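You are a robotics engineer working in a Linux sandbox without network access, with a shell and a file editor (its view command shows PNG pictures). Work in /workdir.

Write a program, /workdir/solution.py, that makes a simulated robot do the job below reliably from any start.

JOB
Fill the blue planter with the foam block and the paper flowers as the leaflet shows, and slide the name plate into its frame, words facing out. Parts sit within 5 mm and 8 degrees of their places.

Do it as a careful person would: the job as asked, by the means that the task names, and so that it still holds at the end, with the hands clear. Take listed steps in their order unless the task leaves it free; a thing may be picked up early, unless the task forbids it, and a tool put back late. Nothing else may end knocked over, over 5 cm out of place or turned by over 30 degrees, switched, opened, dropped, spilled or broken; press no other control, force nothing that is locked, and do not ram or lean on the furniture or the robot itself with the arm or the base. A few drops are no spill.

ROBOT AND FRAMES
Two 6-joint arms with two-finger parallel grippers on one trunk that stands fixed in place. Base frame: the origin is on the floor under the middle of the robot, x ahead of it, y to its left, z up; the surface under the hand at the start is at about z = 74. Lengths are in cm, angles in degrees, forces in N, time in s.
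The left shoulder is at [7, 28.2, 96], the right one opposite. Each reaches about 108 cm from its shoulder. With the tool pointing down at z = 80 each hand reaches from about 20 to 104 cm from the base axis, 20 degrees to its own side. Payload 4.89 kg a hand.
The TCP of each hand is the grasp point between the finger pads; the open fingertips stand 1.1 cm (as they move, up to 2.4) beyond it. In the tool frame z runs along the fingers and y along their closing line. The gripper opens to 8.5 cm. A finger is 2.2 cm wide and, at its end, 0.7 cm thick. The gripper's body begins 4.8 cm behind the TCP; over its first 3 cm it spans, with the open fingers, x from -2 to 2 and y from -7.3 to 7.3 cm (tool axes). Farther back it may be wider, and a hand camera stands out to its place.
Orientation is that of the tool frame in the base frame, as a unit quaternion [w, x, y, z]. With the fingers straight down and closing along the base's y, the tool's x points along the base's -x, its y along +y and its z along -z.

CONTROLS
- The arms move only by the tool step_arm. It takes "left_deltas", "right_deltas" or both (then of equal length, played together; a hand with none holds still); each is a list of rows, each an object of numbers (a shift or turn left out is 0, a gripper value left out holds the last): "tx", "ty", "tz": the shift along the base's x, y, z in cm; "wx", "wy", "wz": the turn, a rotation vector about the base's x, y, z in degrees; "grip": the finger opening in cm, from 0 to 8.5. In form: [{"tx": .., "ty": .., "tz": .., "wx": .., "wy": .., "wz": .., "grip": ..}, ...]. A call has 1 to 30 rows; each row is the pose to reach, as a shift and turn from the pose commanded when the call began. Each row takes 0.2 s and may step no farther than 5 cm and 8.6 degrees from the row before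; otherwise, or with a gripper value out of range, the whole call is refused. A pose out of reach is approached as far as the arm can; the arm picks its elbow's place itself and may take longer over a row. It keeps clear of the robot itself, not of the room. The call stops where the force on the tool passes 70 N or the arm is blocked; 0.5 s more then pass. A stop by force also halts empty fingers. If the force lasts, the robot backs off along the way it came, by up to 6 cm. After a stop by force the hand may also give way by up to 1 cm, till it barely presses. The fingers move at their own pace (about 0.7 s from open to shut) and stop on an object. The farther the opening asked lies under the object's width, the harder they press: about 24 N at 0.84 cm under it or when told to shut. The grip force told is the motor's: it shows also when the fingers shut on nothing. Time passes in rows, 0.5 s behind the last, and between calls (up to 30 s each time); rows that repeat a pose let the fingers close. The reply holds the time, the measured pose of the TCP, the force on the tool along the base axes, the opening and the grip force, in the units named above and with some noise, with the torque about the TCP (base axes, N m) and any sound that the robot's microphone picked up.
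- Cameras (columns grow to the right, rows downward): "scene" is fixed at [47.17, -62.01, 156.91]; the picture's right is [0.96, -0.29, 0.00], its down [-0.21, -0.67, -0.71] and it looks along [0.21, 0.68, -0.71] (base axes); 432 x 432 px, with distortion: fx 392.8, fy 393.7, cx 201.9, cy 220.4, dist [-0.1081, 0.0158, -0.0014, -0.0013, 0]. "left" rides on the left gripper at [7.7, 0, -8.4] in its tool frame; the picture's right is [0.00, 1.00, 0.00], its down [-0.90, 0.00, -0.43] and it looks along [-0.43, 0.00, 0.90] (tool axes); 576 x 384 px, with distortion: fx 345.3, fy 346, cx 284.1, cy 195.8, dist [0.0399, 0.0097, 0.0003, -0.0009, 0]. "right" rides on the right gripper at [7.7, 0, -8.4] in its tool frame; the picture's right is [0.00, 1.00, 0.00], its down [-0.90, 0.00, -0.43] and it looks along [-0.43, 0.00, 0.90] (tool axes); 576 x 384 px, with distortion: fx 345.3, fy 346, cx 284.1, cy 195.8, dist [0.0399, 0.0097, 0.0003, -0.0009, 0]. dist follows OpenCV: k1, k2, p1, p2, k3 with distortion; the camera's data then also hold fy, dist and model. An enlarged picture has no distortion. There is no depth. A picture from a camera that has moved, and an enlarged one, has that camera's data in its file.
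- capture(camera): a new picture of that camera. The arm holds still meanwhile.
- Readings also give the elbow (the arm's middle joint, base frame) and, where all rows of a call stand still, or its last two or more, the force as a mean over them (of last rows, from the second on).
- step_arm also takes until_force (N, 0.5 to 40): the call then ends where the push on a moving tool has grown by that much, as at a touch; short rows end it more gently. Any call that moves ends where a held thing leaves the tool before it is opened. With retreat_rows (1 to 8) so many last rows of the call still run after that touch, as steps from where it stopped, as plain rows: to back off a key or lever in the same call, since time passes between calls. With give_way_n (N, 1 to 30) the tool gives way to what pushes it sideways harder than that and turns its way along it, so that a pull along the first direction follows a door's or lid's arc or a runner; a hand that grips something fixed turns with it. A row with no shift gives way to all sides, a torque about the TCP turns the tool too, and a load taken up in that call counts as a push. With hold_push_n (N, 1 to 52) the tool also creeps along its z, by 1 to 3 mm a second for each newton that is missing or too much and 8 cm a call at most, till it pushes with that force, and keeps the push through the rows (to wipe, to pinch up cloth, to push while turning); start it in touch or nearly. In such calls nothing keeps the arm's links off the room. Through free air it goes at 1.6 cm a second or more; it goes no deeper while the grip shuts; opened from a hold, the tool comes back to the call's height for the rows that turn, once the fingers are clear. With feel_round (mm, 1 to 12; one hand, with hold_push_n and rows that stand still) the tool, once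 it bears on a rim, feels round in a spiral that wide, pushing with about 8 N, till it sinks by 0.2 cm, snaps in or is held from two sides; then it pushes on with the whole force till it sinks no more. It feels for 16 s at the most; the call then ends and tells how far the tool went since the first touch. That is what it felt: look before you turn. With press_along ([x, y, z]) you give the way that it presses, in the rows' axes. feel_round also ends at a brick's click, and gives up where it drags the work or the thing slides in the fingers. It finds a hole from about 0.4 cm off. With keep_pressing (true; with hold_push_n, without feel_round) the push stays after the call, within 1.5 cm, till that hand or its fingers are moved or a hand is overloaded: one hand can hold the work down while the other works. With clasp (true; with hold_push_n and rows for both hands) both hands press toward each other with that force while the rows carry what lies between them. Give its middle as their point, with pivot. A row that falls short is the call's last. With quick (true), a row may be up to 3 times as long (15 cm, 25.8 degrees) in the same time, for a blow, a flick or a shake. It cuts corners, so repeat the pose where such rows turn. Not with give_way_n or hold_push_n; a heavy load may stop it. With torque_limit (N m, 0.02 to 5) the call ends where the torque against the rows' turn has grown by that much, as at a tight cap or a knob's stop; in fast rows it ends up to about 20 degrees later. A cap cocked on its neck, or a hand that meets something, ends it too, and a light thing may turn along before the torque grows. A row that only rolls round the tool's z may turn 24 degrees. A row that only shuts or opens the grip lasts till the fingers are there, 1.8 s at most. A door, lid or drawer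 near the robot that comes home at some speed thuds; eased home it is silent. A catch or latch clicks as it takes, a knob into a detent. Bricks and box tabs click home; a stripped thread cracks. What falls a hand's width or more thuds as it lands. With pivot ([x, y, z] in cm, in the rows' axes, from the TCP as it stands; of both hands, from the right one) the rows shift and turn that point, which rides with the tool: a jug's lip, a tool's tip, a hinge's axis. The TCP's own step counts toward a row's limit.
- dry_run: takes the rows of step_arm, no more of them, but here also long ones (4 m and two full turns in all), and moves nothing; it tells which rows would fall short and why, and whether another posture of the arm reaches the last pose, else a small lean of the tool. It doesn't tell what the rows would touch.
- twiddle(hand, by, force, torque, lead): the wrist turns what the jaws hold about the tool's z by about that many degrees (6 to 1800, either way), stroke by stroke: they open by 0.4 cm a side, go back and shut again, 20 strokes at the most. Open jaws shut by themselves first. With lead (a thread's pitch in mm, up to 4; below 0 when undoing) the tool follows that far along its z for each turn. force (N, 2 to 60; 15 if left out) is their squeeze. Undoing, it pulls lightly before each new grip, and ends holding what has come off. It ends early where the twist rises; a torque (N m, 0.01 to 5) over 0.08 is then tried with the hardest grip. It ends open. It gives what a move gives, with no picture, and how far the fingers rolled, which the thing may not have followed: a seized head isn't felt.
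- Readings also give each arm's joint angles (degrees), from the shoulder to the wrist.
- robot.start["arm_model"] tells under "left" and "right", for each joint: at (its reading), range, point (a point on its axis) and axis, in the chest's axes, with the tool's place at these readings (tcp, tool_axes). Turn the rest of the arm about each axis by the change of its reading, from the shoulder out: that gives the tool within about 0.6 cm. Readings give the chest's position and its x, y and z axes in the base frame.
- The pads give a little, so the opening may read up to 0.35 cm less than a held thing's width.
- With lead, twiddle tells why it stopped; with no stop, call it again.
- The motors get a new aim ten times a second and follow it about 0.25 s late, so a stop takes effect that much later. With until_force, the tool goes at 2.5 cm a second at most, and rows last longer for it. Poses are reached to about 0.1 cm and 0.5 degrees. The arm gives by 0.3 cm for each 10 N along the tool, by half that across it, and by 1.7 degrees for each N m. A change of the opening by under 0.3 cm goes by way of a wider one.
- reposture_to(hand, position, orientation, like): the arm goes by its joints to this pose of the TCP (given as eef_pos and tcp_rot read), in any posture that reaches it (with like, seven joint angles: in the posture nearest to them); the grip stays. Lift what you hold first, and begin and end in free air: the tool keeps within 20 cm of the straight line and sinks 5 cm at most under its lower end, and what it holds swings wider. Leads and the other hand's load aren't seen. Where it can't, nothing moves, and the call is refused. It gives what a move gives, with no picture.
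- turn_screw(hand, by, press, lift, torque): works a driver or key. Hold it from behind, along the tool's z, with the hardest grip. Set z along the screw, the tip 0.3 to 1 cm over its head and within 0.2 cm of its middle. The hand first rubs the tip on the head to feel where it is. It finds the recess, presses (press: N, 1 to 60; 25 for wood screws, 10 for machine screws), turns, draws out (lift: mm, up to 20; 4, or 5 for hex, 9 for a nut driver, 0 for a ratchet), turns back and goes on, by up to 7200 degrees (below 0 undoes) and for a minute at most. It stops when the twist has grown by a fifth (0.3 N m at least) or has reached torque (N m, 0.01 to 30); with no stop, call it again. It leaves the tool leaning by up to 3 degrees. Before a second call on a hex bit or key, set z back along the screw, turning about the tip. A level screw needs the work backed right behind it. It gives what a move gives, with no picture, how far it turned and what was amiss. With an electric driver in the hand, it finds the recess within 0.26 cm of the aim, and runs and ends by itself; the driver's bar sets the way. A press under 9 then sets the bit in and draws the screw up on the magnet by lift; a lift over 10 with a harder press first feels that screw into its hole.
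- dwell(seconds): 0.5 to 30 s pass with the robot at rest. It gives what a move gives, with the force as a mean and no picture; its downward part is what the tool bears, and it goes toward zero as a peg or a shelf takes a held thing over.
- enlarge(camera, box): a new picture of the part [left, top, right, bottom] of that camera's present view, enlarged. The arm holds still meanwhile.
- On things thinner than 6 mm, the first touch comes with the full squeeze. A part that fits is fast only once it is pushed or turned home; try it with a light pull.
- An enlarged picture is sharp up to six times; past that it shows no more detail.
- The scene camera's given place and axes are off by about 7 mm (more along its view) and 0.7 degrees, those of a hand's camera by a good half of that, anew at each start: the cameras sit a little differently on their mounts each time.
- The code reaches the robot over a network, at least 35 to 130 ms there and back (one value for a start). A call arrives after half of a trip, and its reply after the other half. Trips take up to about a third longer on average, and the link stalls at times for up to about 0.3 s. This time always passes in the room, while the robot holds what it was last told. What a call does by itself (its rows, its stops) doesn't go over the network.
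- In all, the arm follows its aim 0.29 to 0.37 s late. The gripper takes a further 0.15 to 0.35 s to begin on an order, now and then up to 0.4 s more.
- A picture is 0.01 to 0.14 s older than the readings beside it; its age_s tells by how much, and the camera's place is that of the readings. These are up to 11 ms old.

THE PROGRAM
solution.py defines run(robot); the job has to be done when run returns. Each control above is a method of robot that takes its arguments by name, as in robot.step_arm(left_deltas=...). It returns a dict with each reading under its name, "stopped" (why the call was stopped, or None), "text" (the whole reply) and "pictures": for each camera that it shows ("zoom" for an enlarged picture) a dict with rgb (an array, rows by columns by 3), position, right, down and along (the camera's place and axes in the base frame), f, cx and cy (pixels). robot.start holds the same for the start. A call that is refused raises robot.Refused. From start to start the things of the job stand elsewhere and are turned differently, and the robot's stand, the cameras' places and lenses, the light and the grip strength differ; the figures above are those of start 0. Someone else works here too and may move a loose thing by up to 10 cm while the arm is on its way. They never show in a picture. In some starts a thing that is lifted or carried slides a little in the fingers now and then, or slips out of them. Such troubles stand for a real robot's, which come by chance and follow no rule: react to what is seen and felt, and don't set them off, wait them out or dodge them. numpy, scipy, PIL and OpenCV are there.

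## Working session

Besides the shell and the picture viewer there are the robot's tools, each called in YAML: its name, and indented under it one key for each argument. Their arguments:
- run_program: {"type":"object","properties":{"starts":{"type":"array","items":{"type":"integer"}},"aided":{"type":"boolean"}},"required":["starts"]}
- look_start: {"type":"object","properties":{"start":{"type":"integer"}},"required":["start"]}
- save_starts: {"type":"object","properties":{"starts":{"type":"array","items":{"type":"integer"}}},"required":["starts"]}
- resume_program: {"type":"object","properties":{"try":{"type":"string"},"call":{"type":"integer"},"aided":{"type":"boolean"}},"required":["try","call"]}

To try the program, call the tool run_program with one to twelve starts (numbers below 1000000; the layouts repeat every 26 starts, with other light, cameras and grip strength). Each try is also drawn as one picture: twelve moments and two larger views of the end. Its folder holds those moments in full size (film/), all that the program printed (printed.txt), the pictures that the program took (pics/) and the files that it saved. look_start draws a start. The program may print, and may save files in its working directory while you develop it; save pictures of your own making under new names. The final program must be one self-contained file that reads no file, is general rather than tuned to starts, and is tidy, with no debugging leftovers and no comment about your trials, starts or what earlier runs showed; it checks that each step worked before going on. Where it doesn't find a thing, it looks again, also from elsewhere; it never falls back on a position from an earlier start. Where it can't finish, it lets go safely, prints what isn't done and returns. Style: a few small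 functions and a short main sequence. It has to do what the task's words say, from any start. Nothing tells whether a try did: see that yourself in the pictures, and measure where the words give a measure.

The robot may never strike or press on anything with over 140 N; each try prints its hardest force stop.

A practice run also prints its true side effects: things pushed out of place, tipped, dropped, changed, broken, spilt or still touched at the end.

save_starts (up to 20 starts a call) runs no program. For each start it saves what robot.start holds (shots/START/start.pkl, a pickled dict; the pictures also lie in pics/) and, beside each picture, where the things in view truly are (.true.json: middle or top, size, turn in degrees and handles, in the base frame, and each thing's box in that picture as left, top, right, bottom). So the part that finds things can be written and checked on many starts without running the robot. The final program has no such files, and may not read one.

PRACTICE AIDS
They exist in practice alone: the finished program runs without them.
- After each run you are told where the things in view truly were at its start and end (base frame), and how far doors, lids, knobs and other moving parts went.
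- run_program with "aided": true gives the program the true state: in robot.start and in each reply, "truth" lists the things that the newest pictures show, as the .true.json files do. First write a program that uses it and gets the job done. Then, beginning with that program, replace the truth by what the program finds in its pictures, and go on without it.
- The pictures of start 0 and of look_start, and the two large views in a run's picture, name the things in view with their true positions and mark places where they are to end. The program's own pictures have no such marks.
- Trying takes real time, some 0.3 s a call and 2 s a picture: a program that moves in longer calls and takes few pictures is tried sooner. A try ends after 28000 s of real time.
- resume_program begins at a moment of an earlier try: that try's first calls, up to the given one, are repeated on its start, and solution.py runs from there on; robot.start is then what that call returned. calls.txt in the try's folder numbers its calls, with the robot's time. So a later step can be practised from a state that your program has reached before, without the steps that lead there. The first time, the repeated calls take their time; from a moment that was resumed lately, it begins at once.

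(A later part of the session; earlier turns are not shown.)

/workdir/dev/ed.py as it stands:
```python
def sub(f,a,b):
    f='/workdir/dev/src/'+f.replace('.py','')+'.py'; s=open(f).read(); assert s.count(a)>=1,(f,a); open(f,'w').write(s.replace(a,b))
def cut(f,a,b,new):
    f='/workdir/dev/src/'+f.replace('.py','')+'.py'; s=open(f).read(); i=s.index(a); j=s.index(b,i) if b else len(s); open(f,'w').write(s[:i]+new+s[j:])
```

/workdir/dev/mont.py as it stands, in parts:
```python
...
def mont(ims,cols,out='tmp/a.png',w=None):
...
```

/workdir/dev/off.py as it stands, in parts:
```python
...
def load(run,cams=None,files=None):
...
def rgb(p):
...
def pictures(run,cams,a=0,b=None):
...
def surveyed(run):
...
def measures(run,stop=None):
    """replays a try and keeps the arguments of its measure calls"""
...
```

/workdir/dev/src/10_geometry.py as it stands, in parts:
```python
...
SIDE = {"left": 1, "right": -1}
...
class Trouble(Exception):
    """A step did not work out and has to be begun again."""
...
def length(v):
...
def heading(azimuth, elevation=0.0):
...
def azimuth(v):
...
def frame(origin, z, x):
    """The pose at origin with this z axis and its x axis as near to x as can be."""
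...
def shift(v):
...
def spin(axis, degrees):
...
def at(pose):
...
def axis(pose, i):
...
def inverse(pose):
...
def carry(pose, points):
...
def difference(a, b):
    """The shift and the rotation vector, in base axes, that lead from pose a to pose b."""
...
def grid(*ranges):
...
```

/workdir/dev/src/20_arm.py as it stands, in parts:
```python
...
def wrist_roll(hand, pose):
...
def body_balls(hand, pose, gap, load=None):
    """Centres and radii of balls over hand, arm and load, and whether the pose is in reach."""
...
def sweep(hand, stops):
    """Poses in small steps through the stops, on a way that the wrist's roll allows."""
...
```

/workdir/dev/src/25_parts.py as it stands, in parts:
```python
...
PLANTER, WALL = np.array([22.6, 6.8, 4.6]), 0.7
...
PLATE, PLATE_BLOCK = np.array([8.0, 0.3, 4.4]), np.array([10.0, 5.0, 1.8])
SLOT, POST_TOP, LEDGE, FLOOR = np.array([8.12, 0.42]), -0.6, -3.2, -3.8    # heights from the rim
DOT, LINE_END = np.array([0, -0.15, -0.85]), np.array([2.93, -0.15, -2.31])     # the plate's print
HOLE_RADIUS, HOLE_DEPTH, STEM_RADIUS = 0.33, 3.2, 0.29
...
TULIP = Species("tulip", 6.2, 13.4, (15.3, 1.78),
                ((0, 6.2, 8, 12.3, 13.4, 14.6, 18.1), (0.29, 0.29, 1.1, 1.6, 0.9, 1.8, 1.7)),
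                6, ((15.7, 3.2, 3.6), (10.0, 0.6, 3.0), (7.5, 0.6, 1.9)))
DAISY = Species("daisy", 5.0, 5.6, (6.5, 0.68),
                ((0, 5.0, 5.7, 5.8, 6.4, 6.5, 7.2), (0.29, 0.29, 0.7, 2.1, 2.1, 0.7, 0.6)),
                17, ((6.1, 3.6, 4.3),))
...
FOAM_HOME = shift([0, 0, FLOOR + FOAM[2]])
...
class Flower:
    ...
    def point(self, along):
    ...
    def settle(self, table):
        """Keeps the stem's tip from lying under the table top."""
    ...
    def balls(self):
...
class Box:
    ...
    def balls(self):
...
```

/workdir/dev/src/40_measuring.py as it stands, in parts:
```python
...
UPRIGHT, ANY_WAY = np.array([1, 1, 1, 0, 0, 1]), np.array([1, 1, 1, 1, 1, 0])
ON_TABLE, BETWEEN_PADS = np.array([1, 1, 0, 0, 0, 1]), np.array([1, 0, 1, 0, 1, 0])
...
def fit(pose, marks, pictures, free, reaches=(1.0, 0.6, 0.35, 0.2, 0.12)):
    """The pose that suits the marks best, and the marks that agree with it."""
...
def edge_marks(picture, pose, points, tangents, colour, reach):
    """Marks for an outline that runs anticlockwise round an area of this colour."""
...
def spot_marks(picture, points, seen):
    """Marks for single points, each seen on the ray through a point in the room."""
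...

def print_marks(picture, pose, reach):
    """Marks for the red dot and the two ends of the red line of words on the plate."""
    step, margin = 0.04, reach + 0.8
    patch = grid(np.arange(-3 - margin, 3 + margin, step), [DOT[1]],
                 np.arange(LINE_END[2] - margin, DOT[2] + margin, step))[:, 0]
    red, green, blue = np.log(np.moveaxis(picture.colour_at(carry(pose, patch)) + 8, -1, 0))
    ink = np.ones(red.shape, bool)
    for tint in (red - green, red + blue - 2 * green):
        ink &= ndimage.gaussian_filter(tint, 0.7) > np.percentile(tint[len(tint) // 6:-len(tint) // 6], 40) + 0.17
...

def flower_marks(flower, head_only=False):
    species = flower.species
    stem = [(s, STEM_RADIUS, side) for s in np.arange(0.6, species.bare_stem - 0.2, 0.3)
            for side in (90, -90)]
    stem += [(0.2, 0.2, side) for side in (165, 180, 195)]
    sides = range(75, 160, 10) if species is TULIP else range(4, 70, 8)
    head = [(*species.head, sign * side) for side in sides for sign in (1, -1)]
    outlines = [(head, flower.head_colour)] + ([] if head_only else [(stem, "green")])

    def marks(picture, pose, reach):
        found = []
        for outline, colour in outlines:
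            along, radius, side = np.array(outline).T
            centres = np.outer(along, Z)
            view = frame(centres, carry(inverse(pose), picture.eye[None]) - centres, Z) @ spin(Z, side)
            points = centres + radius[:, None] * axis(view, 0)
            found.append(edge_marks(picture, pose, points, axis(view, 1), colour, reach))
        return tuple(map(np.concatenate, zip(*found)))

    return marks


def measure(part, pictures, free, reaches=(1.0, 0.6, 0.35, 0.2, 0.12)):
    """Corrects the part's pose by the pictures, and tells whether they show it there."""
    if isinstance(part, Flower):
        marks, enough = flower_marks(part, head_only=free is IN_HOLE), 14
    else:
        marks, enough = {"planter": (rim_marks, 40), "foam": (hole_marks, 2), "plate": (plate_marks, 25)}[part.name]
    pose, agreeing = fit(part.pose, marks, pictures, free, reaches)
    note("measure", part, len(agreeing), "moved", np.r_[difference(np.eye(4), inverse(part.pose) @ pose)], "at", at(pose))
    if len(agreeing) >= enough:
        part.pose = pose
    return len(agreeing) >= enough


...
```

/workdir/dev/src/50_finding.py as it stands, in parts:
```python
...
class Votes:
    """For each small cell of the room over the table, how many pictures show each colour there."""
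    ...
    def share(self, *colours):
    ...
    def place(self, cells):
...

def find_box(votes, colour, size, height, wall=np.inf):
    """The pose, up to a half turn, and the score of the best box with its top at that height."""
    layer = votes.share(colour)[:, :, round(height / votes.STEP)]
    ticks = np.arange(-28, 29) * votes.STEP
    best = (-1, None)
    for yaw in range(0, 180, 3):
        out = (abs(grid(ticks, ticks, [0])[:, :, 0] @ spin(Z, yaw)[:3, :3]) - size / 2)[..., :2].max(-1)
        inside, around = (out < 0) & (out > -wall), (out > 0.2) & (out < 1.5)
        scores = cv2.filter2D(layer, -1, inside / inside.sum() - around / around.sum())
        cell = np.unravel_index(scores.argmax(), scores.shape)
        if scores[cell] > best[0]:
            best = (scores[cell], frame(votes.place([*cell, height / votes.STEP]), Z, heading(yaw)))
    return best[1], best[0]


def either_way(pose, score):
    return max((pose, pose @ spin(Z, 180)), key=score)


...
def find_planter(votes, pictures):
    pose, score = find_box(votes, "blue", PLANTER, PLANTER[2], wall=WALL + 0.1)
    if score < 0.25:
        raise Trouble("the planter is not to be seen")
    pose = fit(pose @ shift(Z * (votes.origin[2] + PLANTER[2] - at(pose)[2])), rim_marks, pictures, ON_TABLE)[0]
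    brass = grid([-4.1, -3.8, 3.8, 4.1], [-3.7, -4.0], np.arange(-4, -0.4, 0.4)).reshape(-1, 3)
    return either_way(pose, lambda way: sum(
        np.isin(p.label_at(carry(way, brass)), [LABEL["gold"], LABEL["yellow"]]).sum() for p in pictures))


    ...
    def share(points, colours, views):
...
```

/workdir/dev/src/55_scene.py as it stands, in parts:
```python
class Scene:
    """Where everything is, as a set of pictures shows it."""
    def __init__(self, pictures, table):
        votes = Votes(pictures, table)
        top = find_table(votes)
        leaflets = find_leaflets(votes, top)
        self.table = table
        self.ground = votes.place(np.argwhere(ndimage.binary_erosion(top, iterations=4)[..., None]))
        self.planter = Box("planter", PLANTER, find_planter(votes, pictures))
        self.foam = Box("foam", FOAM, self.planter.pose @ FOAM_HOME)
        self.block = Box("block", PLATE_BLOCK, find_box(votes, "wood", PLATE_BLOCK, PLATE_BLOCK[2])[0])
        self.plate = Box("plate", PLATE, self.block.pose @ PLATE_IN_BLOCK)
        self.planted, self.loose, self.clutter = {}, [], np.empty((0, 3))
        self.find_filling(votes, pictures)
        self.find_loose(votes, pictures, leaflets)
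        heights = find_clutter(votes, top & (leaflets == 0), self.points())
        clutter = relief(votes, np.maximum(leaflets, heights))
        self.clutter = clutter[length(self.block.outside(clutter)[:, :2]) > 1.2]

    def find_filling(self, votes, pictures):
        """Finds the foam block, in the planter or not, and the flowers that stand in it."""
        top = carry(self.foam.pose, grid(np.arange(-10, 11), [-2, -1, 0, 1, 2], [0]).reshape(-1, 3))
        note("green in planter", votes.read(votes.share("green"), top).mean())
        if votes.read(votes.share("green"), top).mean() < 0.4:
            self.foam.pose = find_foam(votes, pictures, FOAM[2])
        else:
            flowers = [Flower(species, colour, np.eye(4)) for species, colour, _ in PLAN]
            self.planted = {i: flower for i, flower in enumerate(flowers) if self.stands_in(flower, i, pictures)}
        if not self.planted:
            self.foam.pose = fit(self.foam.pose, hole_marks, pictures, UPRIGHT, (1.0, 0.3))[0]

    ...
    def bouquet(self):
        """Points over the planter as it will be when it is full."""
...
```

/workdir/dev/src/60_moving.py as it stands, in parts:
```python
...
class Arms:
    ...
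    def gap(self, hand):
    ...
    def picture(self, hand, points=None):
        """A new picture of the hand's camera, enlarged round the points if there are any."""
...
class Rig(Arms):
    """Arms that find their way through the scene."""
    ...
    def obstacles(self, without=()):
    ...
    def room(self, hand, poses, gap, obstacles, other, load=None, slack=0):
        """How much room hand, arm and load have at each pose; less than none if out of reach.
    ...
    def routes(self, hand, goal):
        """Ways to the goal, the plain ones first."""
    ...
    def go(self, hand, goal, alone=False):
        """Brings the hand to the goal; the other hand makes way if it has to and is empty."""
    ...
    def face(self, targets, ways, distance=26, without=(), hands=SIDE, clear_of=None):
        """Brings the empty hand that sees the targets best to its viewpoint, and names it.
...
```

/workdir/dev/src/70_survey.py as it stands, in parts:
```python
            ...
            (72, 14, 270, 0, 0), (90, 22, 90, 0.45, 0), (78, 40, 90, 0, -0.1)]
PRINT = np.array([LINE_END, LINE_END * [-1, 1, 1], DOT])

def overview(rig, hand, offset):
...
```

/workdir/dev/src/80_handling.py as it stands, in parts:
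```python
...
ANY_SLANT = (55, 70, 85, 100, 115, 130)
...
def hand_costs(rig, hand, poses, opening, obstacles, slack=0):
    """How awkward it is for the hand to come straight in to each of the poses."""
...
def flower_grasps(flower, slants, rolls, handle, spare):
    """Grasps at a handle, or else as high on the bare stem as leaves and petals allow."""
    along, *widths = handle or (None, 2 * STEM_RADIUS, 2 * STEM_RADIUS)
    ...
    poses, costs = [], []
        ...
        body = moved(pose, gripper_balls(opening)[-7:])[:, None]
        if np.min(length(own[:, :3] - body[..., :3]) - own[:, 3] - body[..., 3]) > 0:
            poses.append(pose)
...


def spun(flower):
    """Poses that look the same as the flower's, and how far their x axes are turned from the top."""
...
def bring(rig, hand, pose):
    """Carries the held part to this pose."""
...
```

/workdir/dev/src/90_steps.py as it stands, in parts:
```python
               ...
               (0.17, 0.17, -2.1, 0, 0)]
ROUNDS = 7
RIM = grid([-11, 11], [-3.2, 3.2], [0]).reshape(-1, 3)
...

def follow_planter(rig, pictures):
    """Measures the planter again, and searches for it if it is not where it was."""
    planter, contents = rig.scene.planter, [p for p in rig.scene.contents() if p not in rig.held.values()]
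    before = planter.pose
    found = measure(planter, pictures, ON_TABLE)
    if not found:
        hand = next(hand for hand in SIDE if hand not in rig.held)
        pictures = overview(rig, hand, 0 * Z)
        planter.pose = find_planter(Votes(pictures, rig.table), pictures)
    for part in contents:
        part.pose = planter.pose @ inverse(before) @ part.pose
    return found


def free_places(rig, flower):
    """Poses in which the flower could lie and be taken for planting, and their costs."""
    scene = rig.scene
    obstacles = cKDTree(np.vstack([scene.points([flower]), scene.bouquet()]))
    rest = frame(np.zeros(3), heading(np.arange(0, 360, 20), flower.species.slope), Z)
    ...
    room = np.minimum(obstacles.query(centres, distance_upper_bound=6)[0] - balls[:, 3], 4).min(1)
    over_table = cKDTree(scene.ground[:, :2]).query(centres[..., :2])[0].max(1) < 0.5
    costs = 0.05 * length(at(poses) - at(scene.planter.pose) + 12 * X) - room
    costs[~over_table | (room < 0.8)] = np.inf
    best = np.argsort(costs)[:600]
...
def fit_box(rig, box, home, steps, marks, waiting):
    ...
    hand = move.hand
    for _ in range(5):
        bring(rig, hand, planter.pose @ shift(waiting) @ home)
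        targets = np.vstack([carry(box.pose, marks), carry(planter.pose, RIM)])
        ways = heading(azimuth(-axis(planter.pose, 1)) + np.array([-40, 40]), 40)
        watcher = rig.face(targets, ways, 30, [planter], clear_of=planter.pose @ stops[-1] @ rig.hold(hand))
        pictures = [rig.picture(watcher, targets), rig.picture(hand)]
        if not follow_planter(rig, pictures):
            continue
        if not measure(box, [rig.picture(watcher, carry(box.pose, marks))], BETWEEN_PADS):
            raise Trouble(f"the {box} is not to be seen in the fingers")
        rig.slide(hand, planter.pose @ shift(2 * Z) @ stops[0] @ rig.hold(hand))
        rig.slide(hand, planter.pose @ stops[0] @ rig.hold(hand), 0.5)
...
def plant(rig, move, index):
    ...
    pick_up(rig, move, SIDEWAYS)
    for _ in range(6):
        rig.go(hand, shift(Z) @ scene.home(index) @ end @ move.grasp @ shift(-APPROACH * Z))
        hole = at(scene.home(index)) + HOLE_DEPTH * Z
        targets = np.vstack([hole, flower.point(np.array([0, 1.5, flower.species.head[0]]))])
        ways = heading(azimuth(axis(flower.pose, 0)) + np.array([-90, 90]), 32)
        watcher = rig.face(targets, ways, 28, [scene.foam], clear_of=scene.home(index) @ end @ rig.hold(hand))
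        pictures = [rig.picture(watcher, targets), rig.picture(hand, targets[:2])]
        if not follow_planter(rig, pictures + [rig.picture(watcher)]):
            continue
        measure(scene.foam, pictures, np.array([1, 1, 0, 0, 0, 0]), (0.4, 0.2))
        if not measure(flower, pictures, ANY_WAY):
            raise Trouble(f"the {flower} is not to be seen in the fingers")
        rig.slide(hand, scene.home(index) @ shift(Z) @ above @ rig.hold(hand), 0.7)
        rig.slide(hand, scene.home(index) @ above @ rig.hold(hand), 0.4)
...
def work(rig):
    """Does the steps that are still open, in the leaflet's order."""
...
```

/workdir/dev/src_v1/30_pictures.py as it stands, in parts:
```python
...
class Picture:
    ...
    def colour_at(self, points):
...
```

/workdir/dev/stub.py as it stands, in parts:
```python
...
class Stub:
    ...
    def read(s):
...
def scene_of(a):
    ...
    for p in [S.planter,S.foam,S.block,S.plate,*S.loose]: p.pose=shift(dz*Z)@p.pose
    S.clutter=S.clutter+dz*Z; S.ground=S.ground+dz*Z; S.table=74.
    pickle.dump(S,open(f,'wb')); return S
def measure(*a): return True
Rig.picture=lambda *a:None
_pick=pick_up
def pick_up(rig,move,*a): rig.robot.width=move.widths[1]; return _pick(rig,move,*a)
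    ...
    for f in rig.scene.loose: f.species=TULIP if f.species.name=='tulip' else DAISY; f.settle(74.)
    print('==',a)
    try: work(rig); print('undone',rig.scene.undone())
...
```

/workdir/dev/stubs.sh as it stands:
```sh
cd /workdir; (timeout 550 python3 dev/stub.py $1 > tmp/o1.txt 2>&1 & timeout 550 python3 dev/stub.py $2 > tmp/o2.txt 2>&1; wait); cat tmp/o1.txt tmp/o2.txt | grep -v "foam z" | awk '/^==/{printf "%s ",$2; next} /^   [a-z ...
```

```bash
cd /workdir && cat > tmp/t2.py <<'E'
exec(open('dev/off.py').read())
np.set_printoptions(precision=2,suppress=True)
for run in ('runs/014_start39','runs/014_start32','runs/014_start26'):
    cams,P,S=surveyed(run)
    Q=pictures(run,cams,200)[-14:] if '26' not in run else pictures(run,cams,200)[-16:-2]
    V=Votes(Q,S.table); pose,score=find_box(V,'blue',PLANTER,PLANTER[2],WALL+.1)
    p,ag=fit(pose @ shift(Z * (V.origin[2] + PLANTER[2] - at(pose)[2])), rim_marks, Q, ON_TABLE)
    print(run,score,at(pose),azimuth(axis(pose,0)),at(p),len(ag))
    for h in (1,2,3,4):
        pose,score=find_box(V,'blue',PLANTER,h,WALL+.1); print('  ',h,score,at(pose),azimuth(axis(pose,0)))
    top = carry(p@FOAM_HOME, grid(np.arange(-10, 11), [-2, -1, 0, 1, 2], [0]).reshape(-1, 3)); print(V.read(V.share('green'),top).mean())
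mont([q.rgb[...,::-1] if q.rgb.shape[0]==384 else cv2.resize(q.rgb[...,::-1],(576,384)) for q in Q[-2:]+Q[1:3]],2,w=1152)
E
python3 tmp/t2.py | grep -v "green in"
```

```text
runs/014_start39 0.16423681 [70.5  -7.   78.55] 108.0 [70.65 -6.81 78.55] 228
   1 0.1900486 [70.5  -7.   74.95] 105.00000000000001
   2 0.17771123 [70.5  -7.   75.95] 108.0
   3 0.17320071 [70.5  -7.   76.95] 108.0
   4 0.19062345 [70.5  -7.   77.95] 108.0
0.5630639
runs/014_start32 0.19203338 [69.5  -8.   78.61] 102.0 [69.48 -7.94 78.61] 251
   1 0.20572506 [69.5  -8.   75.01] 102.0
   2 0.19665173 [69.   -8.   76.01] 105.00000000000001
   3 0.18661821 [69.5  -8.   77.01] 102.0
   4 0.21909758 [69.5  -8.   78.01] 102.0
0.5432778
runs/014_start26 0.26002562 [74.    3.5  78.64] 90.0 [73.85  3.22 78.64] 318
   1 0.25693592 [74.    3.5  75.04] 90.0
   2 0.1834509 [74.    3.   76.04] 90.0
   3 0.20741129 [74.    3.5  77.04] 90.0
   4 0.25948414 [74.    3.5  78.04] 90.0
0.56026167
```

View /workdir/tmp/a.png

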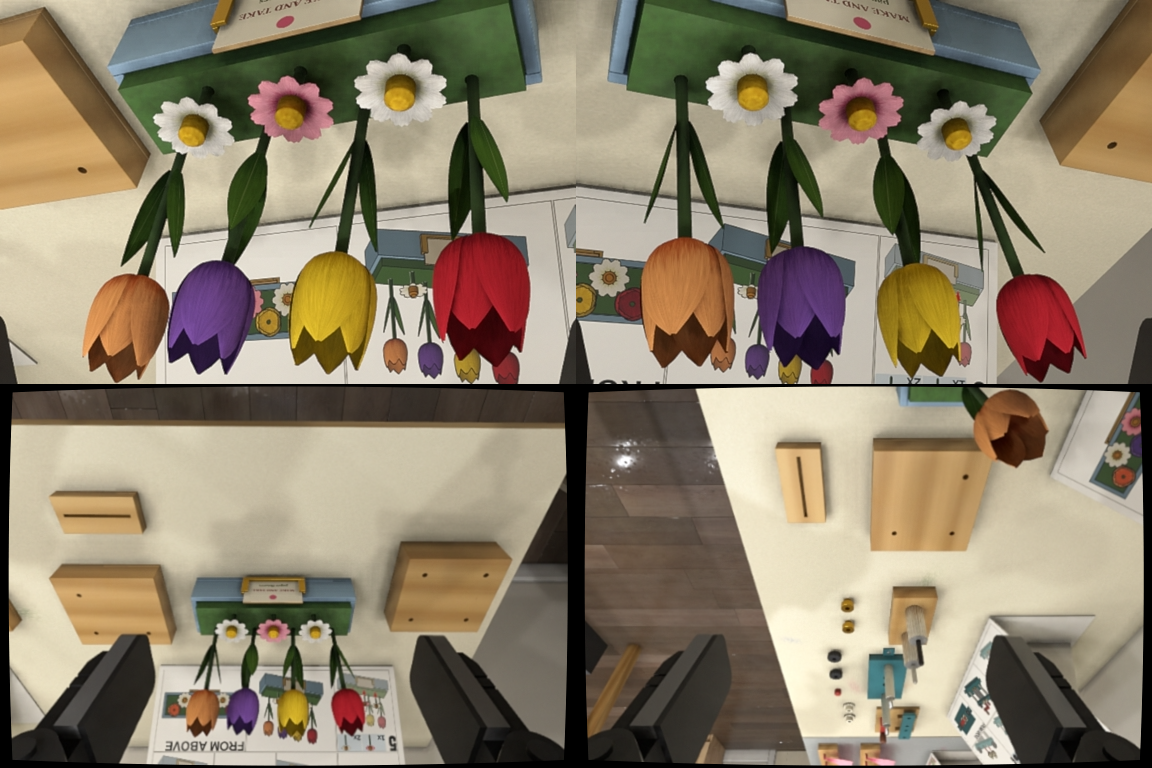

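```bash
cd /workdir && python3 - <<'E'
import sys; sys.path.insert(0,'dev')
from ed import *
cut('40_measuring','def print_marks(','def flower_marks','''def best_box(layer, step, size, yaws, border, wall=np.inf):
    """The score, middle cell and yaw of the box in which the layer stands out most from its border."""
    half = int((size[0] / 2 + 2 * border) / step)
    ticks = np.arange(-half, half + 1) * step
    found = []
    for yaw in yaws:
        out = (abs(grid(ticks, ticks, [0])[:, :, 0] @ spin(Z, yaw)[:3, :2]) - np.array(size[:2]) / 2).max(-1)
        inside, around = (out < 0) & (out > -wall), (out > 0.14 * border) & (out < border)
        scores = cv2.filter2D(layer, -1, inside / inside.sum() - around / around.sum(), borderType=cv2.BORDER_CONSTANT)
        found.append((scores.max(), np.unravel_index(scores.argmax(), scores.shape), yaw))
    return max(found)


def print_marks(picture, pose, reach):
    """Marks for the two ends of the red line of words on the plate."""
    step, margin = 0.05, 2 * reach + 0.6
    patch = WORDS_AT + grid(np.arange(-3 - margin, 3 + margin, step), [0], np.arange(-margin, margin, step))[:, 0]
    red, green, blue = np.log(np.moveaxis(picture.colour_at(carry(pose, patch)) + 8, -1, 0))
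    tints = [tint - np.percentile(tint[len(tint) // 4:-len(tint) // 4], 40) for tint in (red - green, red + blue - 2 * green)]
    ink = ndimage.grey_closing(np.clip(np.minimum(*tints) / 0.1 - 0.3, 0, 1), (7, 1))
    score, cell, slope = best_box(ink, step, WORDS, np.arange(-30, 31, 1.5) * min(reach, 1), 0.35)
    note("print", round(score, 2), patch[cell] - WORDS_AT, slope)
    ends = np.outer([-0.5, 0.5] if score > 0.45 else [], X) * WORDS[0]
    return spot_marks(picture, WORDS_AT + ends, carry(pose @ shift(patch[cell]) @ spin(Y, -slope), ends))


def plate_marks(picture, pose, reach):
    """Marks for the plate's words; at short reach, where they show, for the outline of its face."""
    words = print_marks(picture, pose, reach)
    if reach > 0.4 or len(words[0]) == 0:
        return words
    points, tangents = [], []
    for out, way in ((X, Z), (Z, -X), (-X, -Z), (-Z, X)):
        half = abs(way @ PLATE) / 2 - 0.3
        along = np.arange(-half, half, 0.25)[:, None]
        points.append((out - Y - Z) * PLATE / 2 + along * way)
        tangents.append(np.tile(way, (len(along), 1)))
    return edge_marks(picture, pose, np.vstack(points), np.vstack(tangents), "table", reach)


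''')
sub('25_parts','DOT, LINE_END = np.array([0, -0.15, -0.85]), np.array([2.93, -0.15, -2.31])     # the plate\'s print','WORDS, WORDS_AT = (5.9, 0.5), np.array([0, -0.15, -2.31])       # the red line on the plate')
sub('70_survey','PRINT = np.array([LINE_END, LINE_END * [-1, 1, 1], DOT])','PRINT = WORDS_AT + [3 * X, -3 * X, 1.5 * Z]')
cut('50_finding','def find_box(','def either_way','''def find_box(votes, colour, size, height, wall=np.inf):
    """The pose, up to a half turn, and the score of the best box with its top at that height."""
    layer = votes.share(colour)[:, :, round(height / votes.STEP)]
    score, cell, yaw = best_box(layer, votes.STEP, size, range(0, 180, 3), 1.5, wall)
    return frame(votes.place([*cell, height / votes.STEP]), Z, heading(yaw)), score


''')
cut('50_finding','    pose, score = find_box(votes, "blue"','    brass =','''    pose = find_box(votes, "blue", PLANTER, PLANTER[2], wall=WALL + 0.1)[0]
    pose, rim = fit(pose, rim_marks, pictures, ON_TABLE)
    if len(rim) < 60:
        raise Trouble("the planter is not to be seen")
''')
E
cat > tmp/t1.py <<'E'
exec(open('dev/off.py').read())
np.set_printoptions(precision=2,suppress=True)
import pickle
out=[]
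for run,stop in (('runs/014_start29',346),('runs/014_start39',160),('runs/014_start32',160),('runs/013_start7',135)):
    for e in measures(run,stop):
        if e['name']=='plate':
            for p in e['pictures']: p.__class__=Picture; p.camera.__class__=Camera
            out.append((run,e['n'],e['pose'],e['pictures'],e['free'],e['after']))
pickle.dump(out,open('tmp/plates.pkl','wb'))
E
python3 tmp/t1.py
cat > tmp/t3.py <<'E'
exec(open('dev/off.py').read())
np.set_printoptions(precision=2,suppress=True)
L=[]
def note(*a): L.append(a)
for run,n,pose,P,free,after in pickle.load(open('tmp/plates.pkl','rb')):
    L.clear(); b=Box('plate',PLATE,pose); t=time.time(); ok=measure(b,P,free)
    print(run[-7:],n,ok,L[-1][2],L[-1][4],'vs old',np.r_[difference(after,b.pose)],[round(float(l[1]),2) for l in L[:-1]],L[-2][2:],round(time.time()-t,1))
E
python3 tmp/t3.py
```

```text
ended 346 
ended 160 
ended 160 
ended 135 
start29 52 True 110 [ 0.07  0.33 -0.09  0.    0.    0.85] vs old [-0.  0.  0.  0.  0. -0.] [0.81, 0.85, 0.81, 0.84, 0.8, 0.82, 0.81, 0.82, 0.81, 0.81] (array([-0.04,  0.  , -0.04]), np.float64(0.0)) 1.2
start29 66 True 74 [ 0.18  0.   -0.05  0.   -0.11 -0.  ] vs old [ 0.   -0.18 -0.05 -0.11 -0.    0.  ] [0.78, 0.78, 0.78, 0.76, 0.76] (array([-0.04,  0.  , -0.09]), np.float64(0.0)) 0.7
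start29 163 True 98 [ 0.18  0.38 -0.08  0.    0.    0.3 ] vs old [ 0.  0. -0.  0.  0. -0.] [0.88, 0.9, 0.91, 0.88, 0.92, 0.91, 0.91, 0.9, 0.91, 0.91] (array([-0.04,  0.  , -0.04]), np.float64(0.0)) 1.3
start29 175 True 74 [ 0.21  0.   -0.06  0.    0.01  0.  ] vs old [ 0.   -0.21 -0.06  0.01  0.    0.  ] [0.76, 0.76, 0.76, 0.75, 0.76] (array([ 0.01,  0.  , -0.09]), np.float64(0.0)) 0.7
start29 217 True 98 [ 0.26 -0.18 -0.06  0.    0.   -6.03] vs old [-0.  0.  0.  0.  0. -0.] [0.86, 0.85, 0.9, 0.89, 0.91, 0.9, 0.91, 0.91, 0.9, 0.9] (array([-0.04,  0.  , -0.04]), np.float64(0.0)) 1.5
start29 229 True 74 [ 0.16  0.   -0.07  0.    0.22 -0.  ] vs old [ 0.   -0.16 -0.07  0.22  0.    0.  ] [0.75, 0.76, 0.76, 0.75, 0.74] (array([-0.04,  0.  , -0.09]), np.float64(0.0)) 0.6
start29 270 True 75 [-0.11  0.56  0.23  0.    0.    8.5 ] vs old [-0.01 -0.02  0.01  0.    0.   -0.07] [0.82, 0.85, 0.86, 0.87, 0.87, 0.86, 0.85, 0.84, 0.84, 0.84] (array([-0.04,  0.  , -0.09]), np.float64(-1.98)) 1.2
start29 282 True 74 [ 0.12  0.    0.28 -0.   -8.16  0.  ] vs old [-0.   -0.12  0.28 -8.16  0.02 -0.01] [0.58, 0.66, 0.66, 0.65, 0.64] (array([ 0.01,  0.  , -0.09]), np.float64(0.0)) 0.6
start29 325 True 75 [ 0.04 -0.06  0.99  0.    0.    9.09] vs old [-0.19 -0.18  0.2   0.    0.   -0.3 ] [0.89, 0.89, 0.88, 0.84, 0.85, 0.86, 0.88, 0.84, 0.87, 0.83] (array([ 0.06,  0.  , -0.24]), np.float64(0.8999999999999999)) 1.2
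start29 337 True 74 [ 0.13  0.   -0.4   0.   -8.05  0.  ] vs old [-0.  0. -0. -0. -0.  0.] [0.65, 0.75, 0.75, 0.74, 0.74] (array([-0.04,  0.  , -0.09]), np.float64(0.0)) 0.6
start29 345 True 52 [ 0.06 -0.   -0.04 -0.    0.14  0.  ] vs old [ 0.   -0.   -0.02 -0.21 -0.   -0.  ] [0.48, 0.01, 0.77, 0.47, 0.01, 0.75, 0.46, 0.0, 0.75, 0.44, 0.0, 0.72, 0.44, 0.0, 0.75] (array([ 0.01,  0.  , -0.04]), np.float64(0.0)) 1.8
start39 68 True 110 [ 0.13  0.26 -0.11  0.    0.    1.12] vs old [ 0.    0.   -0.    0.    0.   -0.01] [0.83, 0.84, 0.87, 0.89, 0.87, 0.89, 0.87, 0.89, 0.87, 0.89] (array([-0.04,  0.  , -0.04]), np.float64(0.0)) 1.3
start39 82 True 76 [ 0.01  0.    0.12 -0.   -0.02 -0.  ] vs old [ 0. -0.  0.  0.  0.  0.] [0.78, 0.79, 0.8, 0.8, 0.79] (array([ 0.01,  0.  , -0.09]), np.float64(0.0)) 0.8
start39 90 True 116 [-0.17 -0.    0.16  0.   -0.83 -0.  ] vs old [-0.  0. -0. -0. -0. -0.] [0.62, 0.04, 0.78, 0.6, 0.03, 0.79, 0.6, 0.03, 0.78, 0.59, 0.03, 0.77, 0.58, 0.03, 0.75] (array([-0.04,  0.  , -0.09]), np.float64(0.0)) 2.3
start32 84 True 96 [ 0.55  0.37 -0.11  0.    0.    0.68] vs old [-0.   -0.    0.    0.    0.   -0.03] [0.89, 0.89, 0.89, 0.91, 0.89, 0.91, 0.89, 0.89, 0.88, 0.89] (array([-0.04,  0.  , -0.04]), np.float64(0.0)) 1.6
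start32 97 True 77 [-0.06  0.    0.17  0.   -0.05 -0.  ] vs old [ 0. -0. -0.  0.  0. -0.] [0.85, 0.85, 0.86, 0.87, 0.85] (array([-0.04,  0.  , -0.09]), np.float64(0.0)) 0.8
start32 105 True 118 [-0.02 -0.   -0.01  0.   -0.08 -0.  ] vs old [ 0.   -0.    0.    0.02  0.01 -0.  ] [0.68, 0.06, 0.84, 0.68, 0.05, 0.84, 0.69, 0.05, 0.84, 0.68, 0.04, 0.84, 0.68, 0.04, 0.84] (array([-0.04,  0.  , -0.09]), np.float64(0.0)) 2.3
_start7 70 True 93 [ 0.24  0.19 -0.13  0.    0.   -2.77] vs old [ 0.    0.01  0.01  0.    0.   -0.08] [0.85, 0.84, 0.9, 0.91, 0.9, 0.91, 0.89, 0.9, 0.89, 0.89] (array([0.01, 0.  , 0.01]), np.float64(0.0)) 1.5
_start7 82 True 73 [ 0.21 -0.    0.11 -0.   -0.17 -0.  ] vs old [ 0. -0. -0.  0.  0. -0.] [0.75, 0.76, 0.76, 0.74, 0.75] (array([ 0.01,  0.  , -0.09]), np.float64(0.0)) 0.8
_start7 90 True 112 [-0.21  0.    0.13  0.   -1.22  0.  ] vs old [-0.    0.   -0.    0.03  0.    0.  ] [0.5, 0.02, 0.75, 0.5, 0.01, 0.75, 0.5, 0.01, 0.74, 0.47, 0.01, 0.7, 0.46, 0.01, 0.69] (array([ 0.01,  0.  , -0.14]), np.float64(-1.44)) 2.4
_start7 134 True 111 [-0.12  0.11 -0.16  0.    0.   -0.63] vs old [-0.   -0.    0.01  0.    0.   -0.03] [0.83, 0.85, 0.81, 0.85, 0.82, 0.83, 0.8, 0.83, 0.79, 0.85] (array([-0.04,  0.  , -0.09]), np.float64(0.0)) 1.6
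```

```bash
cd /workdir && python3 - <<'E'
import sys; sys.path.insert(0,'dev')
from ed import *
sub('40_measuring','if score > 0.45 else','if score > 0.35 else')
sub('40_measuring','''    note("print", round(score, 2), patch[cell] - WORDS_AT, slope)\n''','')
sub('40_measuring','(rim_marks, 40)','(rim_marks, 25)')
sub('55_scene','''        self.ground = votes.place(np.argwhere(ndimage.binary_erosion(top, iterations=4)[..., None]))
''','''        ground = ndimage.binary_erosion(top, iterations=3)[..., None]
        self.ground, self.edge = (votes.place(np.argwhere(cells)) for cells in (ground, top[..., None] & ~ground))
''')
sub('55_scene','''        note("green in planter", votes.read(votes.share("green"), top).mean())\n''','')
sub('55_scene','top).mean() < 0.4:','top).mean() < 0.35:')
sub('90_steps','[scene.points([flower]), scene.bouquet()]','[scene.points([flower]), scene.bouquet(), scene.edge]')
sub('90_steps','''    over_table = cKDTree(scene.ground[:, :2]).query(centres[..., :2])[0].max(1) < 0.5\n''','')
sub('90_steps','costs[~over_table | (room < 0.8)]','costs[room < 0.8]')
sub('80_handling','''        if np.min(length(own[:, :3] - body[..., :3]) - own[:, 3] - body[..., 3]) > 0:''','''        clear = np.min(length(own[:, :3] - body[..., :3]) - own[:, 3] - body[..., 3]) > 0
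        if clear and depth + 0.6 * abs(cos) > 0.22:''')
cut('90_steps','def follow_planter','def free_places','''def follow_planter(rig, pictures):
    """Measures the planter again, searching for it if need be; tells whether the pictures showed it."""
    planter, contents = rig.scene.planter, [p for p in rig.scene.contents() if p not in rig.held.values()]
    before = planter.pose
    found = measure(planter, pictures, ON_TABLE)
    if not found:
        pictures = overview(rig, next(hand for hand in SIDE if hand not in rig.held), 0 * Z)
        planter.pose = find_planter(Votes(pictures, rig.table), pictures)
    for part in contents:
        part.pose = planter.pose @ inverse(before) @ part.pose
    return found


''')
sub('90_steps','''    for _ in range(5):
        bring(rig, hand, planter.pose @ shift(waiting) @ home)''','''    for side, height in ((40, 40), (20, 55), (60, 30), (30, 30), (50, 55)):
        bring(rig, hand, planter.pose @ shift(waiting) @ home)''')
sub('90_steps','np.array([-40, 40]), 40)','np.array([-side, side]), height)')
sub('90_steps','''        if not follow_planter(rig, pictures):
            continue
        if not measure(box, [rig.picture(watcher, carry(box.pose, marks))], BETWEEN_PADS):
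            raise Trouble(f"the {box} is not to be seen in the fingers")
''','''        if not (follow_planter(rig, pictures) and measure(box, [rig.picture(watcher, carry(box.pose, marks))], BETWEEN_PADS)):
            continue
''')
sub('90_steps','''    for _ in range(6):
        rig.go(hand, shift(Z)''','''    for side, height in ((90, 32), (60, 40), (75, 24), (50, 30), (90, 45)):
        rig.go(hand, shift(Z)''')
sub('90_steps','np.array([-90, 90]), 32)','np.array([-side, side]), height)')
sub('90_steps','''        if not follow_planter(rig, pictures + [rig.picture(watcher)]):
            continue
        measure(scene.foam, pictures, np.array([1, 1, 0, 0, 0, 0]), (0.4, 0.2))
        if not measure(flower, pictures, ANY_WAY):
            raise Trouble(f"the {flower} is not to be seen in the fingers")
''','''        if not (follow_planter(rig, pictures + [rig.picture(watcher)]) and measure(flower, pictures, ANY_WAY)):
            continue
        measure(scene.foam, pictures, ON_TABLE * [1, 1, 0, 0, 0, 0], (0.4, 0.2))
''')
sub('90_steps','ROUNDS = 7','ROUNDS = 12')
s=open('dev/stub.py').read()
s=s.replace("S.ground=S.ground+dz*Z;","S.ground=S.ground+dz*Z; S.edge=S.edge+dz*Z;").replace("def measure(*a): return True","def measure(*a): return True\npetal_colour_=petal_colour\nScene.stands_in=lambda *a:True")
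s=s.replace("def measure(*a): return True\npetal_colour_=petal_colour\nScene.stands_in=lambda *a:True","").replace("    print('==',a)","    print('==',a); Scene.stands_in=lambda *a:True; measure=lambda *a:True")
open('dev/stub.py','w').write(s)
E
rm tmp/scene_*.pkl; bash dev/stubs.sh "n21 n15" "n25 n22"
```

```text
n21 yet/r/4.5 TROUBLE the red tulip cannot be reached ['<module>', 'work', 'make_room', 'lay_aside'] calls 14 rows 170 cpu 17
n15 yet/l/15.5 put/r/4.8 plr/2/-1.2 for/1/-1.6 yet/l/4.3 put/r/4.3 ort/r/4.6 ret/l/4.6 whd/l/3.2 pid/r/3.2 whd/r/3.2 undone [] calls 206 rows 2621 cpu 24
n25 yet/r/4.8 pid/r/5.6 TROUBLE there is no free way for the right arm ['<module>', 'work', 'make_room', 'lay_aside', 'set_down', 'bring', 'go'] calls 22 rows 245 cpu 13
n22 ort/l/4.9 pll/0/-2.8 pll/2/-1.2 fol/1/-1.6 ret/l/4.5 yet/l/4.4 put/l/4.5 ort/r/4.3 whd/r/2.5 pid/r/2.7 whd/r/3.6 whd/l/2.7 undone [] calls 216 rows 2835 cpu 22
```

```bash
cd /workdir && cat dev/top.py; cat > tmp/t4.py <<'E'
import sys; sys.argv=sys.argv[:1]
src=open('dev/stub.py').read().split("if __name__")[0]; exec(src)
np.set_printoptions(precision=2,suppress=True,linewidth=200)
Scene.stands_in=lambda *a:True; measure=lambda *a:True
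def setup(a):
    R=Stub(); rig=Rig(R); rig.scene=scene_of(a); rig.table=74.
    for f in rig.scene.loose: f.species=TULIP if f.species.name=='tulip' else DAISY; f.settle(74.)
    return rig
rig=setup('n21')
try: work(rig)
except Trouble as e: print(e)
f=[f for f in rig.scene.loose if f.colour=='red'][0]; print(f.point(np.array([0,9,18])), at(rig.scene.planter.pose), at(rig.scene.foam.pose))
goals,costs=free_places(rig,f); print(len(goals),costs[:10])
obs=rig.obstacles([f]); starts,sides=spun(f)
for h in (None,*f.species.handles):
    g=flower_grasps(f,ANY_SLANT,(0,180),h,0.7)
    for hand in SIDE:
        b=hand_costs(rig,hand,starts[:,None]@g.poses,g.opening,obs,0.7); e=hand_costs(rig,hand,goals[:,None]@g.poses,g.opening,obs)
        print(h,hand,np.isfinite(b).any(0).sum(),np.isfinite(e).any(0).sum(),(np.isfinite(b).any(0)&np.isfinite(e).any(0)).sum(),len(g.poses))
rig=setup('n25')
try: work(rig)
except Trouble as e:
    print(e); m=rig.move; print(m.cost,at(m.start),at(m.goal),axis(m.goal,2)); T=shift(8*Z)@m.goal@m.grasp; print(rig.aim['right'],T)
    for P in (rig.aim['right'],T): print(rig.room('right',P[None],rig.gap('right'),rig.obstacles(),rig.balls('left'),rig.load('right')),wrist_roll('right',P))
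E
python3 tmp/t4.py; python3 dev/mont.py 2 1200 $(ls runs/011_start21/pics/*left.png | sed -n '3p;5p') 
```

```text
def topview(S,extra=None,k=7):
    im=np.full((int(85*k),int(125*k),3),40,'u1')
    def px(P): return np.c_[(58-P[:,1])*k,(118-P[:,0])*k].astype(int)
    for u in px(S.ground[::3]): cv2.circle(im,tuple(u.tolist()),2,(90,90,90),-1)
    C=S.clutter[np.argsort(S.clutter[:,2])]; col=cv2.applyColorMap(np.clip((C[:,2]-S.table)*18,0,255).astype('u1')[:,None],cv2.COLORMAP_JET)[:,0]
    for u,c in zip(px(C),col): cv2.circle(im,tuple(u.tolist()),2,c.tolist(),-1)
    cs={'planter':(255,200,150),'foam':(0,140,0),'block':(60,120,170),'plate':(255,255,255),'red':(0,0,255),'yellow':(0,255,255),'purple':(200,0,140),'orange':(0,130,255),'white':(255,255,255),'pink':(200,130,255)}
    for p in [S.planter,S.foam,S.block,S.plate,*S.flowers()]:
        for u in px(p.skin()): cv2.circle(im,tuple(u.tolist()),0,cs[getattr(p,'name',None) or p.colour],-1)
    if extra is not None:
        for b in extra: cv2.circle(im,tuple(px(b[None,:3])[0].tolist()),int(b[3]*k),(255,255,255),1)
    return im
   yellow tulip right -2.93 [ 0.38 -0.53 -0.76] s 4.5
the red tulip cannot be reached
[[80.17 -6.24 74.25]
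 [78.14  2.48 75.11]
 [76.11 11.21 75.97]] [83.62  4.72 78.6 ] [63.3  8.5 79.2]
40 [-0.3   0.22  0.34  0.55  0.61  0.99  1.1   1.15  1.22  1.24]
None left 0 24 0 40
None right 0 30 0 40
(15.7, 3.2, 3.6) left 0 24 0 36
(15.7, 3.2, 3.6) right 0 36 0 36
(10.0, 0.6, 3.0) left 0 28 0 36
(10.0, 0.6, 3.0) right 0 34 0 36
(7.5, 0.6, 1.9) left 0 14 0 36
(7.5, 0.6, 1.9) right 0 24 0 36
   yellow tulip right -3.46 [ 0.02 -0.02 -1.  ] s 4.8
   pink daisy right -5.28 [-0.09  0.35 -0.93] s 5.6
there is no free way for the right arm
-5.281518375669593 [86.99 -2.82 74.25] [ 64.5 -37.   74.5] [-0.17 -0.94  0.29]
[[ 0.64 -0.77 -0.09 90.6 ]
 [-0.7  -0.62  0.35 -8.01]
 [-0.32 -0.16 -0.93 85.17]
 [ 0.    0.    0.    1.  ]] [[ -0.17  -0.98   0.05  63.41]
 [ -0.94   0.17   0.3  -43.15]
 [ -0.31  -0.    -0.95  85.56]
 [  0.     0.     0.     1.  ]]
[2.51] -123.10556661607288
[3.] -102.8991264007796
```

View /workdir/tmp/a.png

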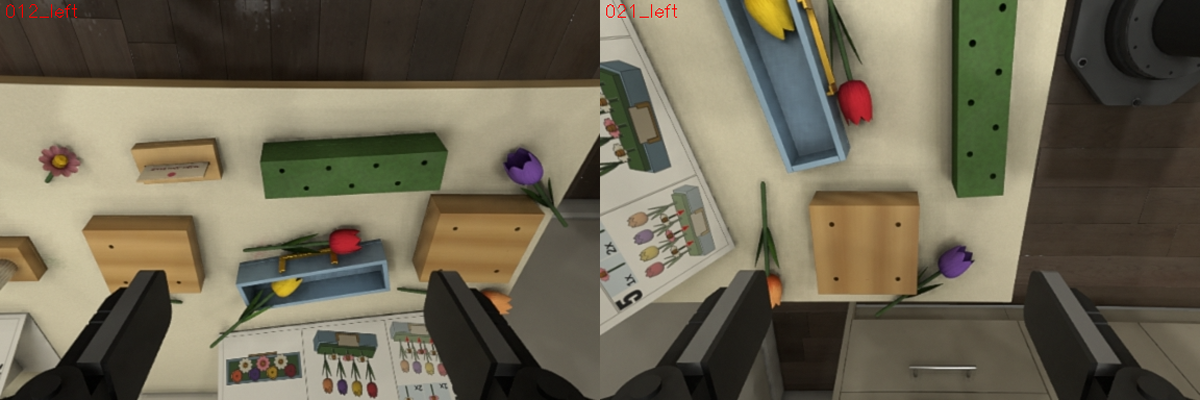

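```bash
cd /workdir && sed -i '/^rig=setup(.n21.)/,$d' tmp/t4.py && cp tmp/t4.py tmp/base.py && cat >> tmp/t4.py <<'E'
rig=setup('n21')
try: work(rig)
except Trouble as e: print(e)
f=[f for f in rig.scene.loose if f.colour=='red'][0]
obs=rig.obstacles([f]); starts,sides=spun(f)
g=flower_grasps(f,(70,85,100),(0,),None,0.7)
for i in range(14,23):
  for p in g.poses[[0,1,4,7]]:
    T=starts[i]@p; c,r,able=body_balls('right',T,g.opening)
    d=obs.query(c)[0]-1.1*r; t=c[:,2]-r-74
    print((i-18)*10,at(p),axis(p,2),able,'obs',d.min().round(2),d.argmin(),obs.data[obs.query(c[d.argmin()])[1]],'table',t.min().round(2))
rig=setup('n25')
try: work(rig)
except Trouble as e:
    m=rig.move; T=shift(8*Z)@m.goal@m.grasp
    for stops in islice(rig.routes('right',T),5):
        poses=sweep('right',stops); print(rig.room('right',poses,rig.gap('right'),rig.obstacles(),rig.balls('left'),rig.load('right')).round(1)); print([at(s) for s in stops])
E
python3 tmp/t4.py
```

```text
   yellow tulip right -2.93 [ 0.38 -0.53 -0.76] s 4.5
the red tulip cannot be reached
-40 [2.09 0.   5.42] [-0.94  0.   -0.34] False obs -0.95 14 [73.6  -2.04 76.19] table -0.46
-40 [1.95 0.   5.37] [-0.94  0.   -0.34] False obs -0.97 14 [73.83 -1.94 75.9 ] table -0.57
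-40 [1.87 0.   4.98] [-1.    0.   -0.09] True obs -1.42 14 [74.1  -2.78 76.37] table -0.55
-40 [1.84 0.   4.45] [-0.98  0.    0.17] True obs -1.75 14 [74.61 -3.51 76.54] table -0.76
-30 [2.09 0.   5.42] [-0.94  0.   -0.34] False obs -0.21 14 [73.77 -2.29 76.25] table -0.32
-30 [1.95 0.   5.37] [-0.94  0.   -0.34] True obs -0.27 14 [73.77 -2.29 76.25] table -0.44
-30 [1.87 0.   4.98] [-1.    0.   -0.09] True obs -0.71 14 [74.27 -3.02 76.43] table -0.4
-30 [1.84 0.   4.45] [-0.98  0.    0.17] True obs -1.24 14 [74.94 -4.   76.66] table -0.64
-20 [2.09 0.   5.42] [-0.94  0.   -0.34] True obs 0.11 31 [81.3  -0.13 78.6 ] table -0.14
-20 [1.95 0.   5.37] [-0.94  0.   -0.34] True obs -0.01 31 [81.3  -0.13 78.6 ] table -0.28
-20 [1.87 0.   4.98] [-1.    0.   -0.09] True obs 0.0 31 [81.49 -0.9  78.6 ] table -0.22
-20 [1.84 0.   4.45] [-0.98  0.    0.17] True obs -0.47 14 [75.11 -4.24 76.71] table -0.47
-10 [2.09 0.   5.42] [-0.94  0.   -0.34] True obs -0.66 31 [81.3  -0.13 78.6 ] table 0.06
-10 [1.95 0.   5.37] [-0.94  0.   -0.34] True obs -0.79 31 [81.3  -0.13 78.6 ] table -0.08
-10 [1.87 0.   4.98] [-1.    0.   -0.09] True obs -0.79 31 [81.49 -0.9  78.6 ] table -0.01
-10 [1.84 0.   4.45] [-0.98  0.    0.17] True obs -0.9 31 [81.78 -2.05 78.6 ] table -0.28
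0 [2.09 0.   5.42] [-0.94  0.   -0.34] True obs -1.3 31 [81.3  -0.13 78.6 ] table 0.26
0 [1.95 0.   5.37] [-0.94  0.   -0.34] True obs -1.45 31 [81.3  -0.13 78.6 ] table 0.12
0 [1.87 0.   4.98] [-1.    0.   -0.09] True obs -1.47 31 [81.49 -0.9  78.6 ] table 0.19
0 [1.84 0.   4.45] [-0.98  0.    0.17] True obs -1.63 31 [81.78 -2.05 78.6 ] table -0.08
10 [2.09 0.   5.42] [-0.94  0.   -0.34] True obs -1.74 31 [82.04  0.05 78.6 ] table 0.04
10 [1.95 0.   5.37] [-0.94  0.   -0.34] True obs -1.83 31 [82.04  0.05 78.6 ] table -0.1
10 [1.87 0.   4.98] [-1.    0.   -0.09] True obs -1.86 31 [82.23 -0.72 78.6 ] table -0.04
10 [1.84 0.   4.45] [-0.98  0.    0.17] True obs -1.77 31 [82.51 -1.87 78.6 ] table -0.3
20 [2.09 0.   5.42] [-0.94  0.   -0.34] False obs -1.48 31 [82.68  0.62 78.6 ] table -0.16
20 [1.95 0.   5.37] [-0.94  0.   -0.34] False obs -1.35 31 [82.4   0.14 78.6 ] table -0.3
20 [1.87 0.   4.98] [-1.    0.   -0.09] False obs -1.36 30 [81.49 -0.9  77.07] table -0.24
20 [1.84 0.   4.45] [-0.98  0.    0.17] True obs -1.46 32 [85.63 -1.93 78.6 ] table -0.49
30 [2.09 0.   5.42] [-0.94  0.   -0.34] False obs -2.01 32 [85.52  1.72 78.6 ] table -0.33
30 [1.95 0.   5.37] [-0.94  0.   -0.34] False obs -1.91 32 [85.52  1.72 78.6 ] table -0.46
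30 [1.87 0.   4.98] [-1.    0.   -0.09] False obs -1.97 32 [85.9   0.18 78.6 ] table -0.42
30 [1.84 0.   4.45] [-0.98  0.    0.17] False obs -1.73 32 [86.27 -1.36 78.6 ] table -0.65
40 [2.09 0.   5.42] [-0.94  0.   -0.34] False obs -1.3 33 [87.44  3.42 78.6 ] table -0.47
40 [1.95 0.   5.37] [-0.94  0.   -0.34] False obs -1.4 33 [87.44  3.42 78.6 ] table -0.58
40 [1.87 0.   4.98] [-1.    0.   -0.09] False obs -1.18 33 [88.   1.1 78.6] table -0.57
40 [1.84 0.   4.45] [-0.98  0.    0.17] False obs -1.28 33 [88.66 -1.59 78.22] table -0.77
   yellow tulip right -3.46 [ 0.02 -0.02 -1.  ] s 4.8
   pink daisy right -5.28 [-0.09  0.35 -0.93] s 5.6
[1.2 0.1 1.6 3.  3.  3.  3.  3.  3.  3.  3.  3.  3.  3.  3.  3.  3.  3.  3.  3.  3. ]
[array([90.6 , -8.01, 85.17]), array([ 63.41, -43.15,  85.56])]
[ 0.9 -0.2  1.7  3.   3.   3.   3.   3.   3.   3.   3.   3.   3.   3.   3.   3.   3.   3.   3.   3.   3.   3.   3.   3. ]
[array([90.6 , -8.01, 85.17]), array([ 86.04, -11.61,  88.  ]), array([ 63.41, -43.15,  88.  ]), array([ 63.41, -43.15,  85.56])]
[1.6 0.9 0.1 0.9 2.7 3.  3.  3.  3.  3.  3.  3.  3.  3.  3.  3.  3.  3.  3.  3.  3.  3.  3.  3.  3.  3.  3.  3.  3.  3. ]
[array([90.6 , -8.01, 85.17]), array([ 86.04, -11.61,  96.  ]), array([ 63.41, -43.15,  96.  ]), array([ 63.41, -43.15,  85.56])]
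[2.  1.5 1.1 2.  3.  3.  3.  3.  3.  3.  3.  3.  3.  3.  3.  3.  3.  3.  3.  3.  3.  3.  3.  3.  3.  3.  3.  3.  3.  3.  3.  3.  3.  3.  3.  3.  3.  3. ]
[array([90.6 , -8.01, 85.17]), array([ 86.04, -11.61, 104.  ]), array([ 63.41, -43.15, 104.  ]), array([ 63.41, -43.15,  85.56])]
[1.7 1.  0.4 1.4 3.  3.  3.  3.  3.  3.  3.  3.  3.  3.  3.  3.  3.  3.  3.  3.  3.  3.  3.  3.  3.  3.  3.  3.  3.  3.  3.  3.  3.  3.  3.  3.  3.  3.  3.  3.  3. ]
[array([90.6 , -8.01, 85.17]), array([ 81.49, -15.21, 110.  ]), array([ 63.41, -43.15, 110.  ]), array([ 63.41, -43.15,  85.56])]
```

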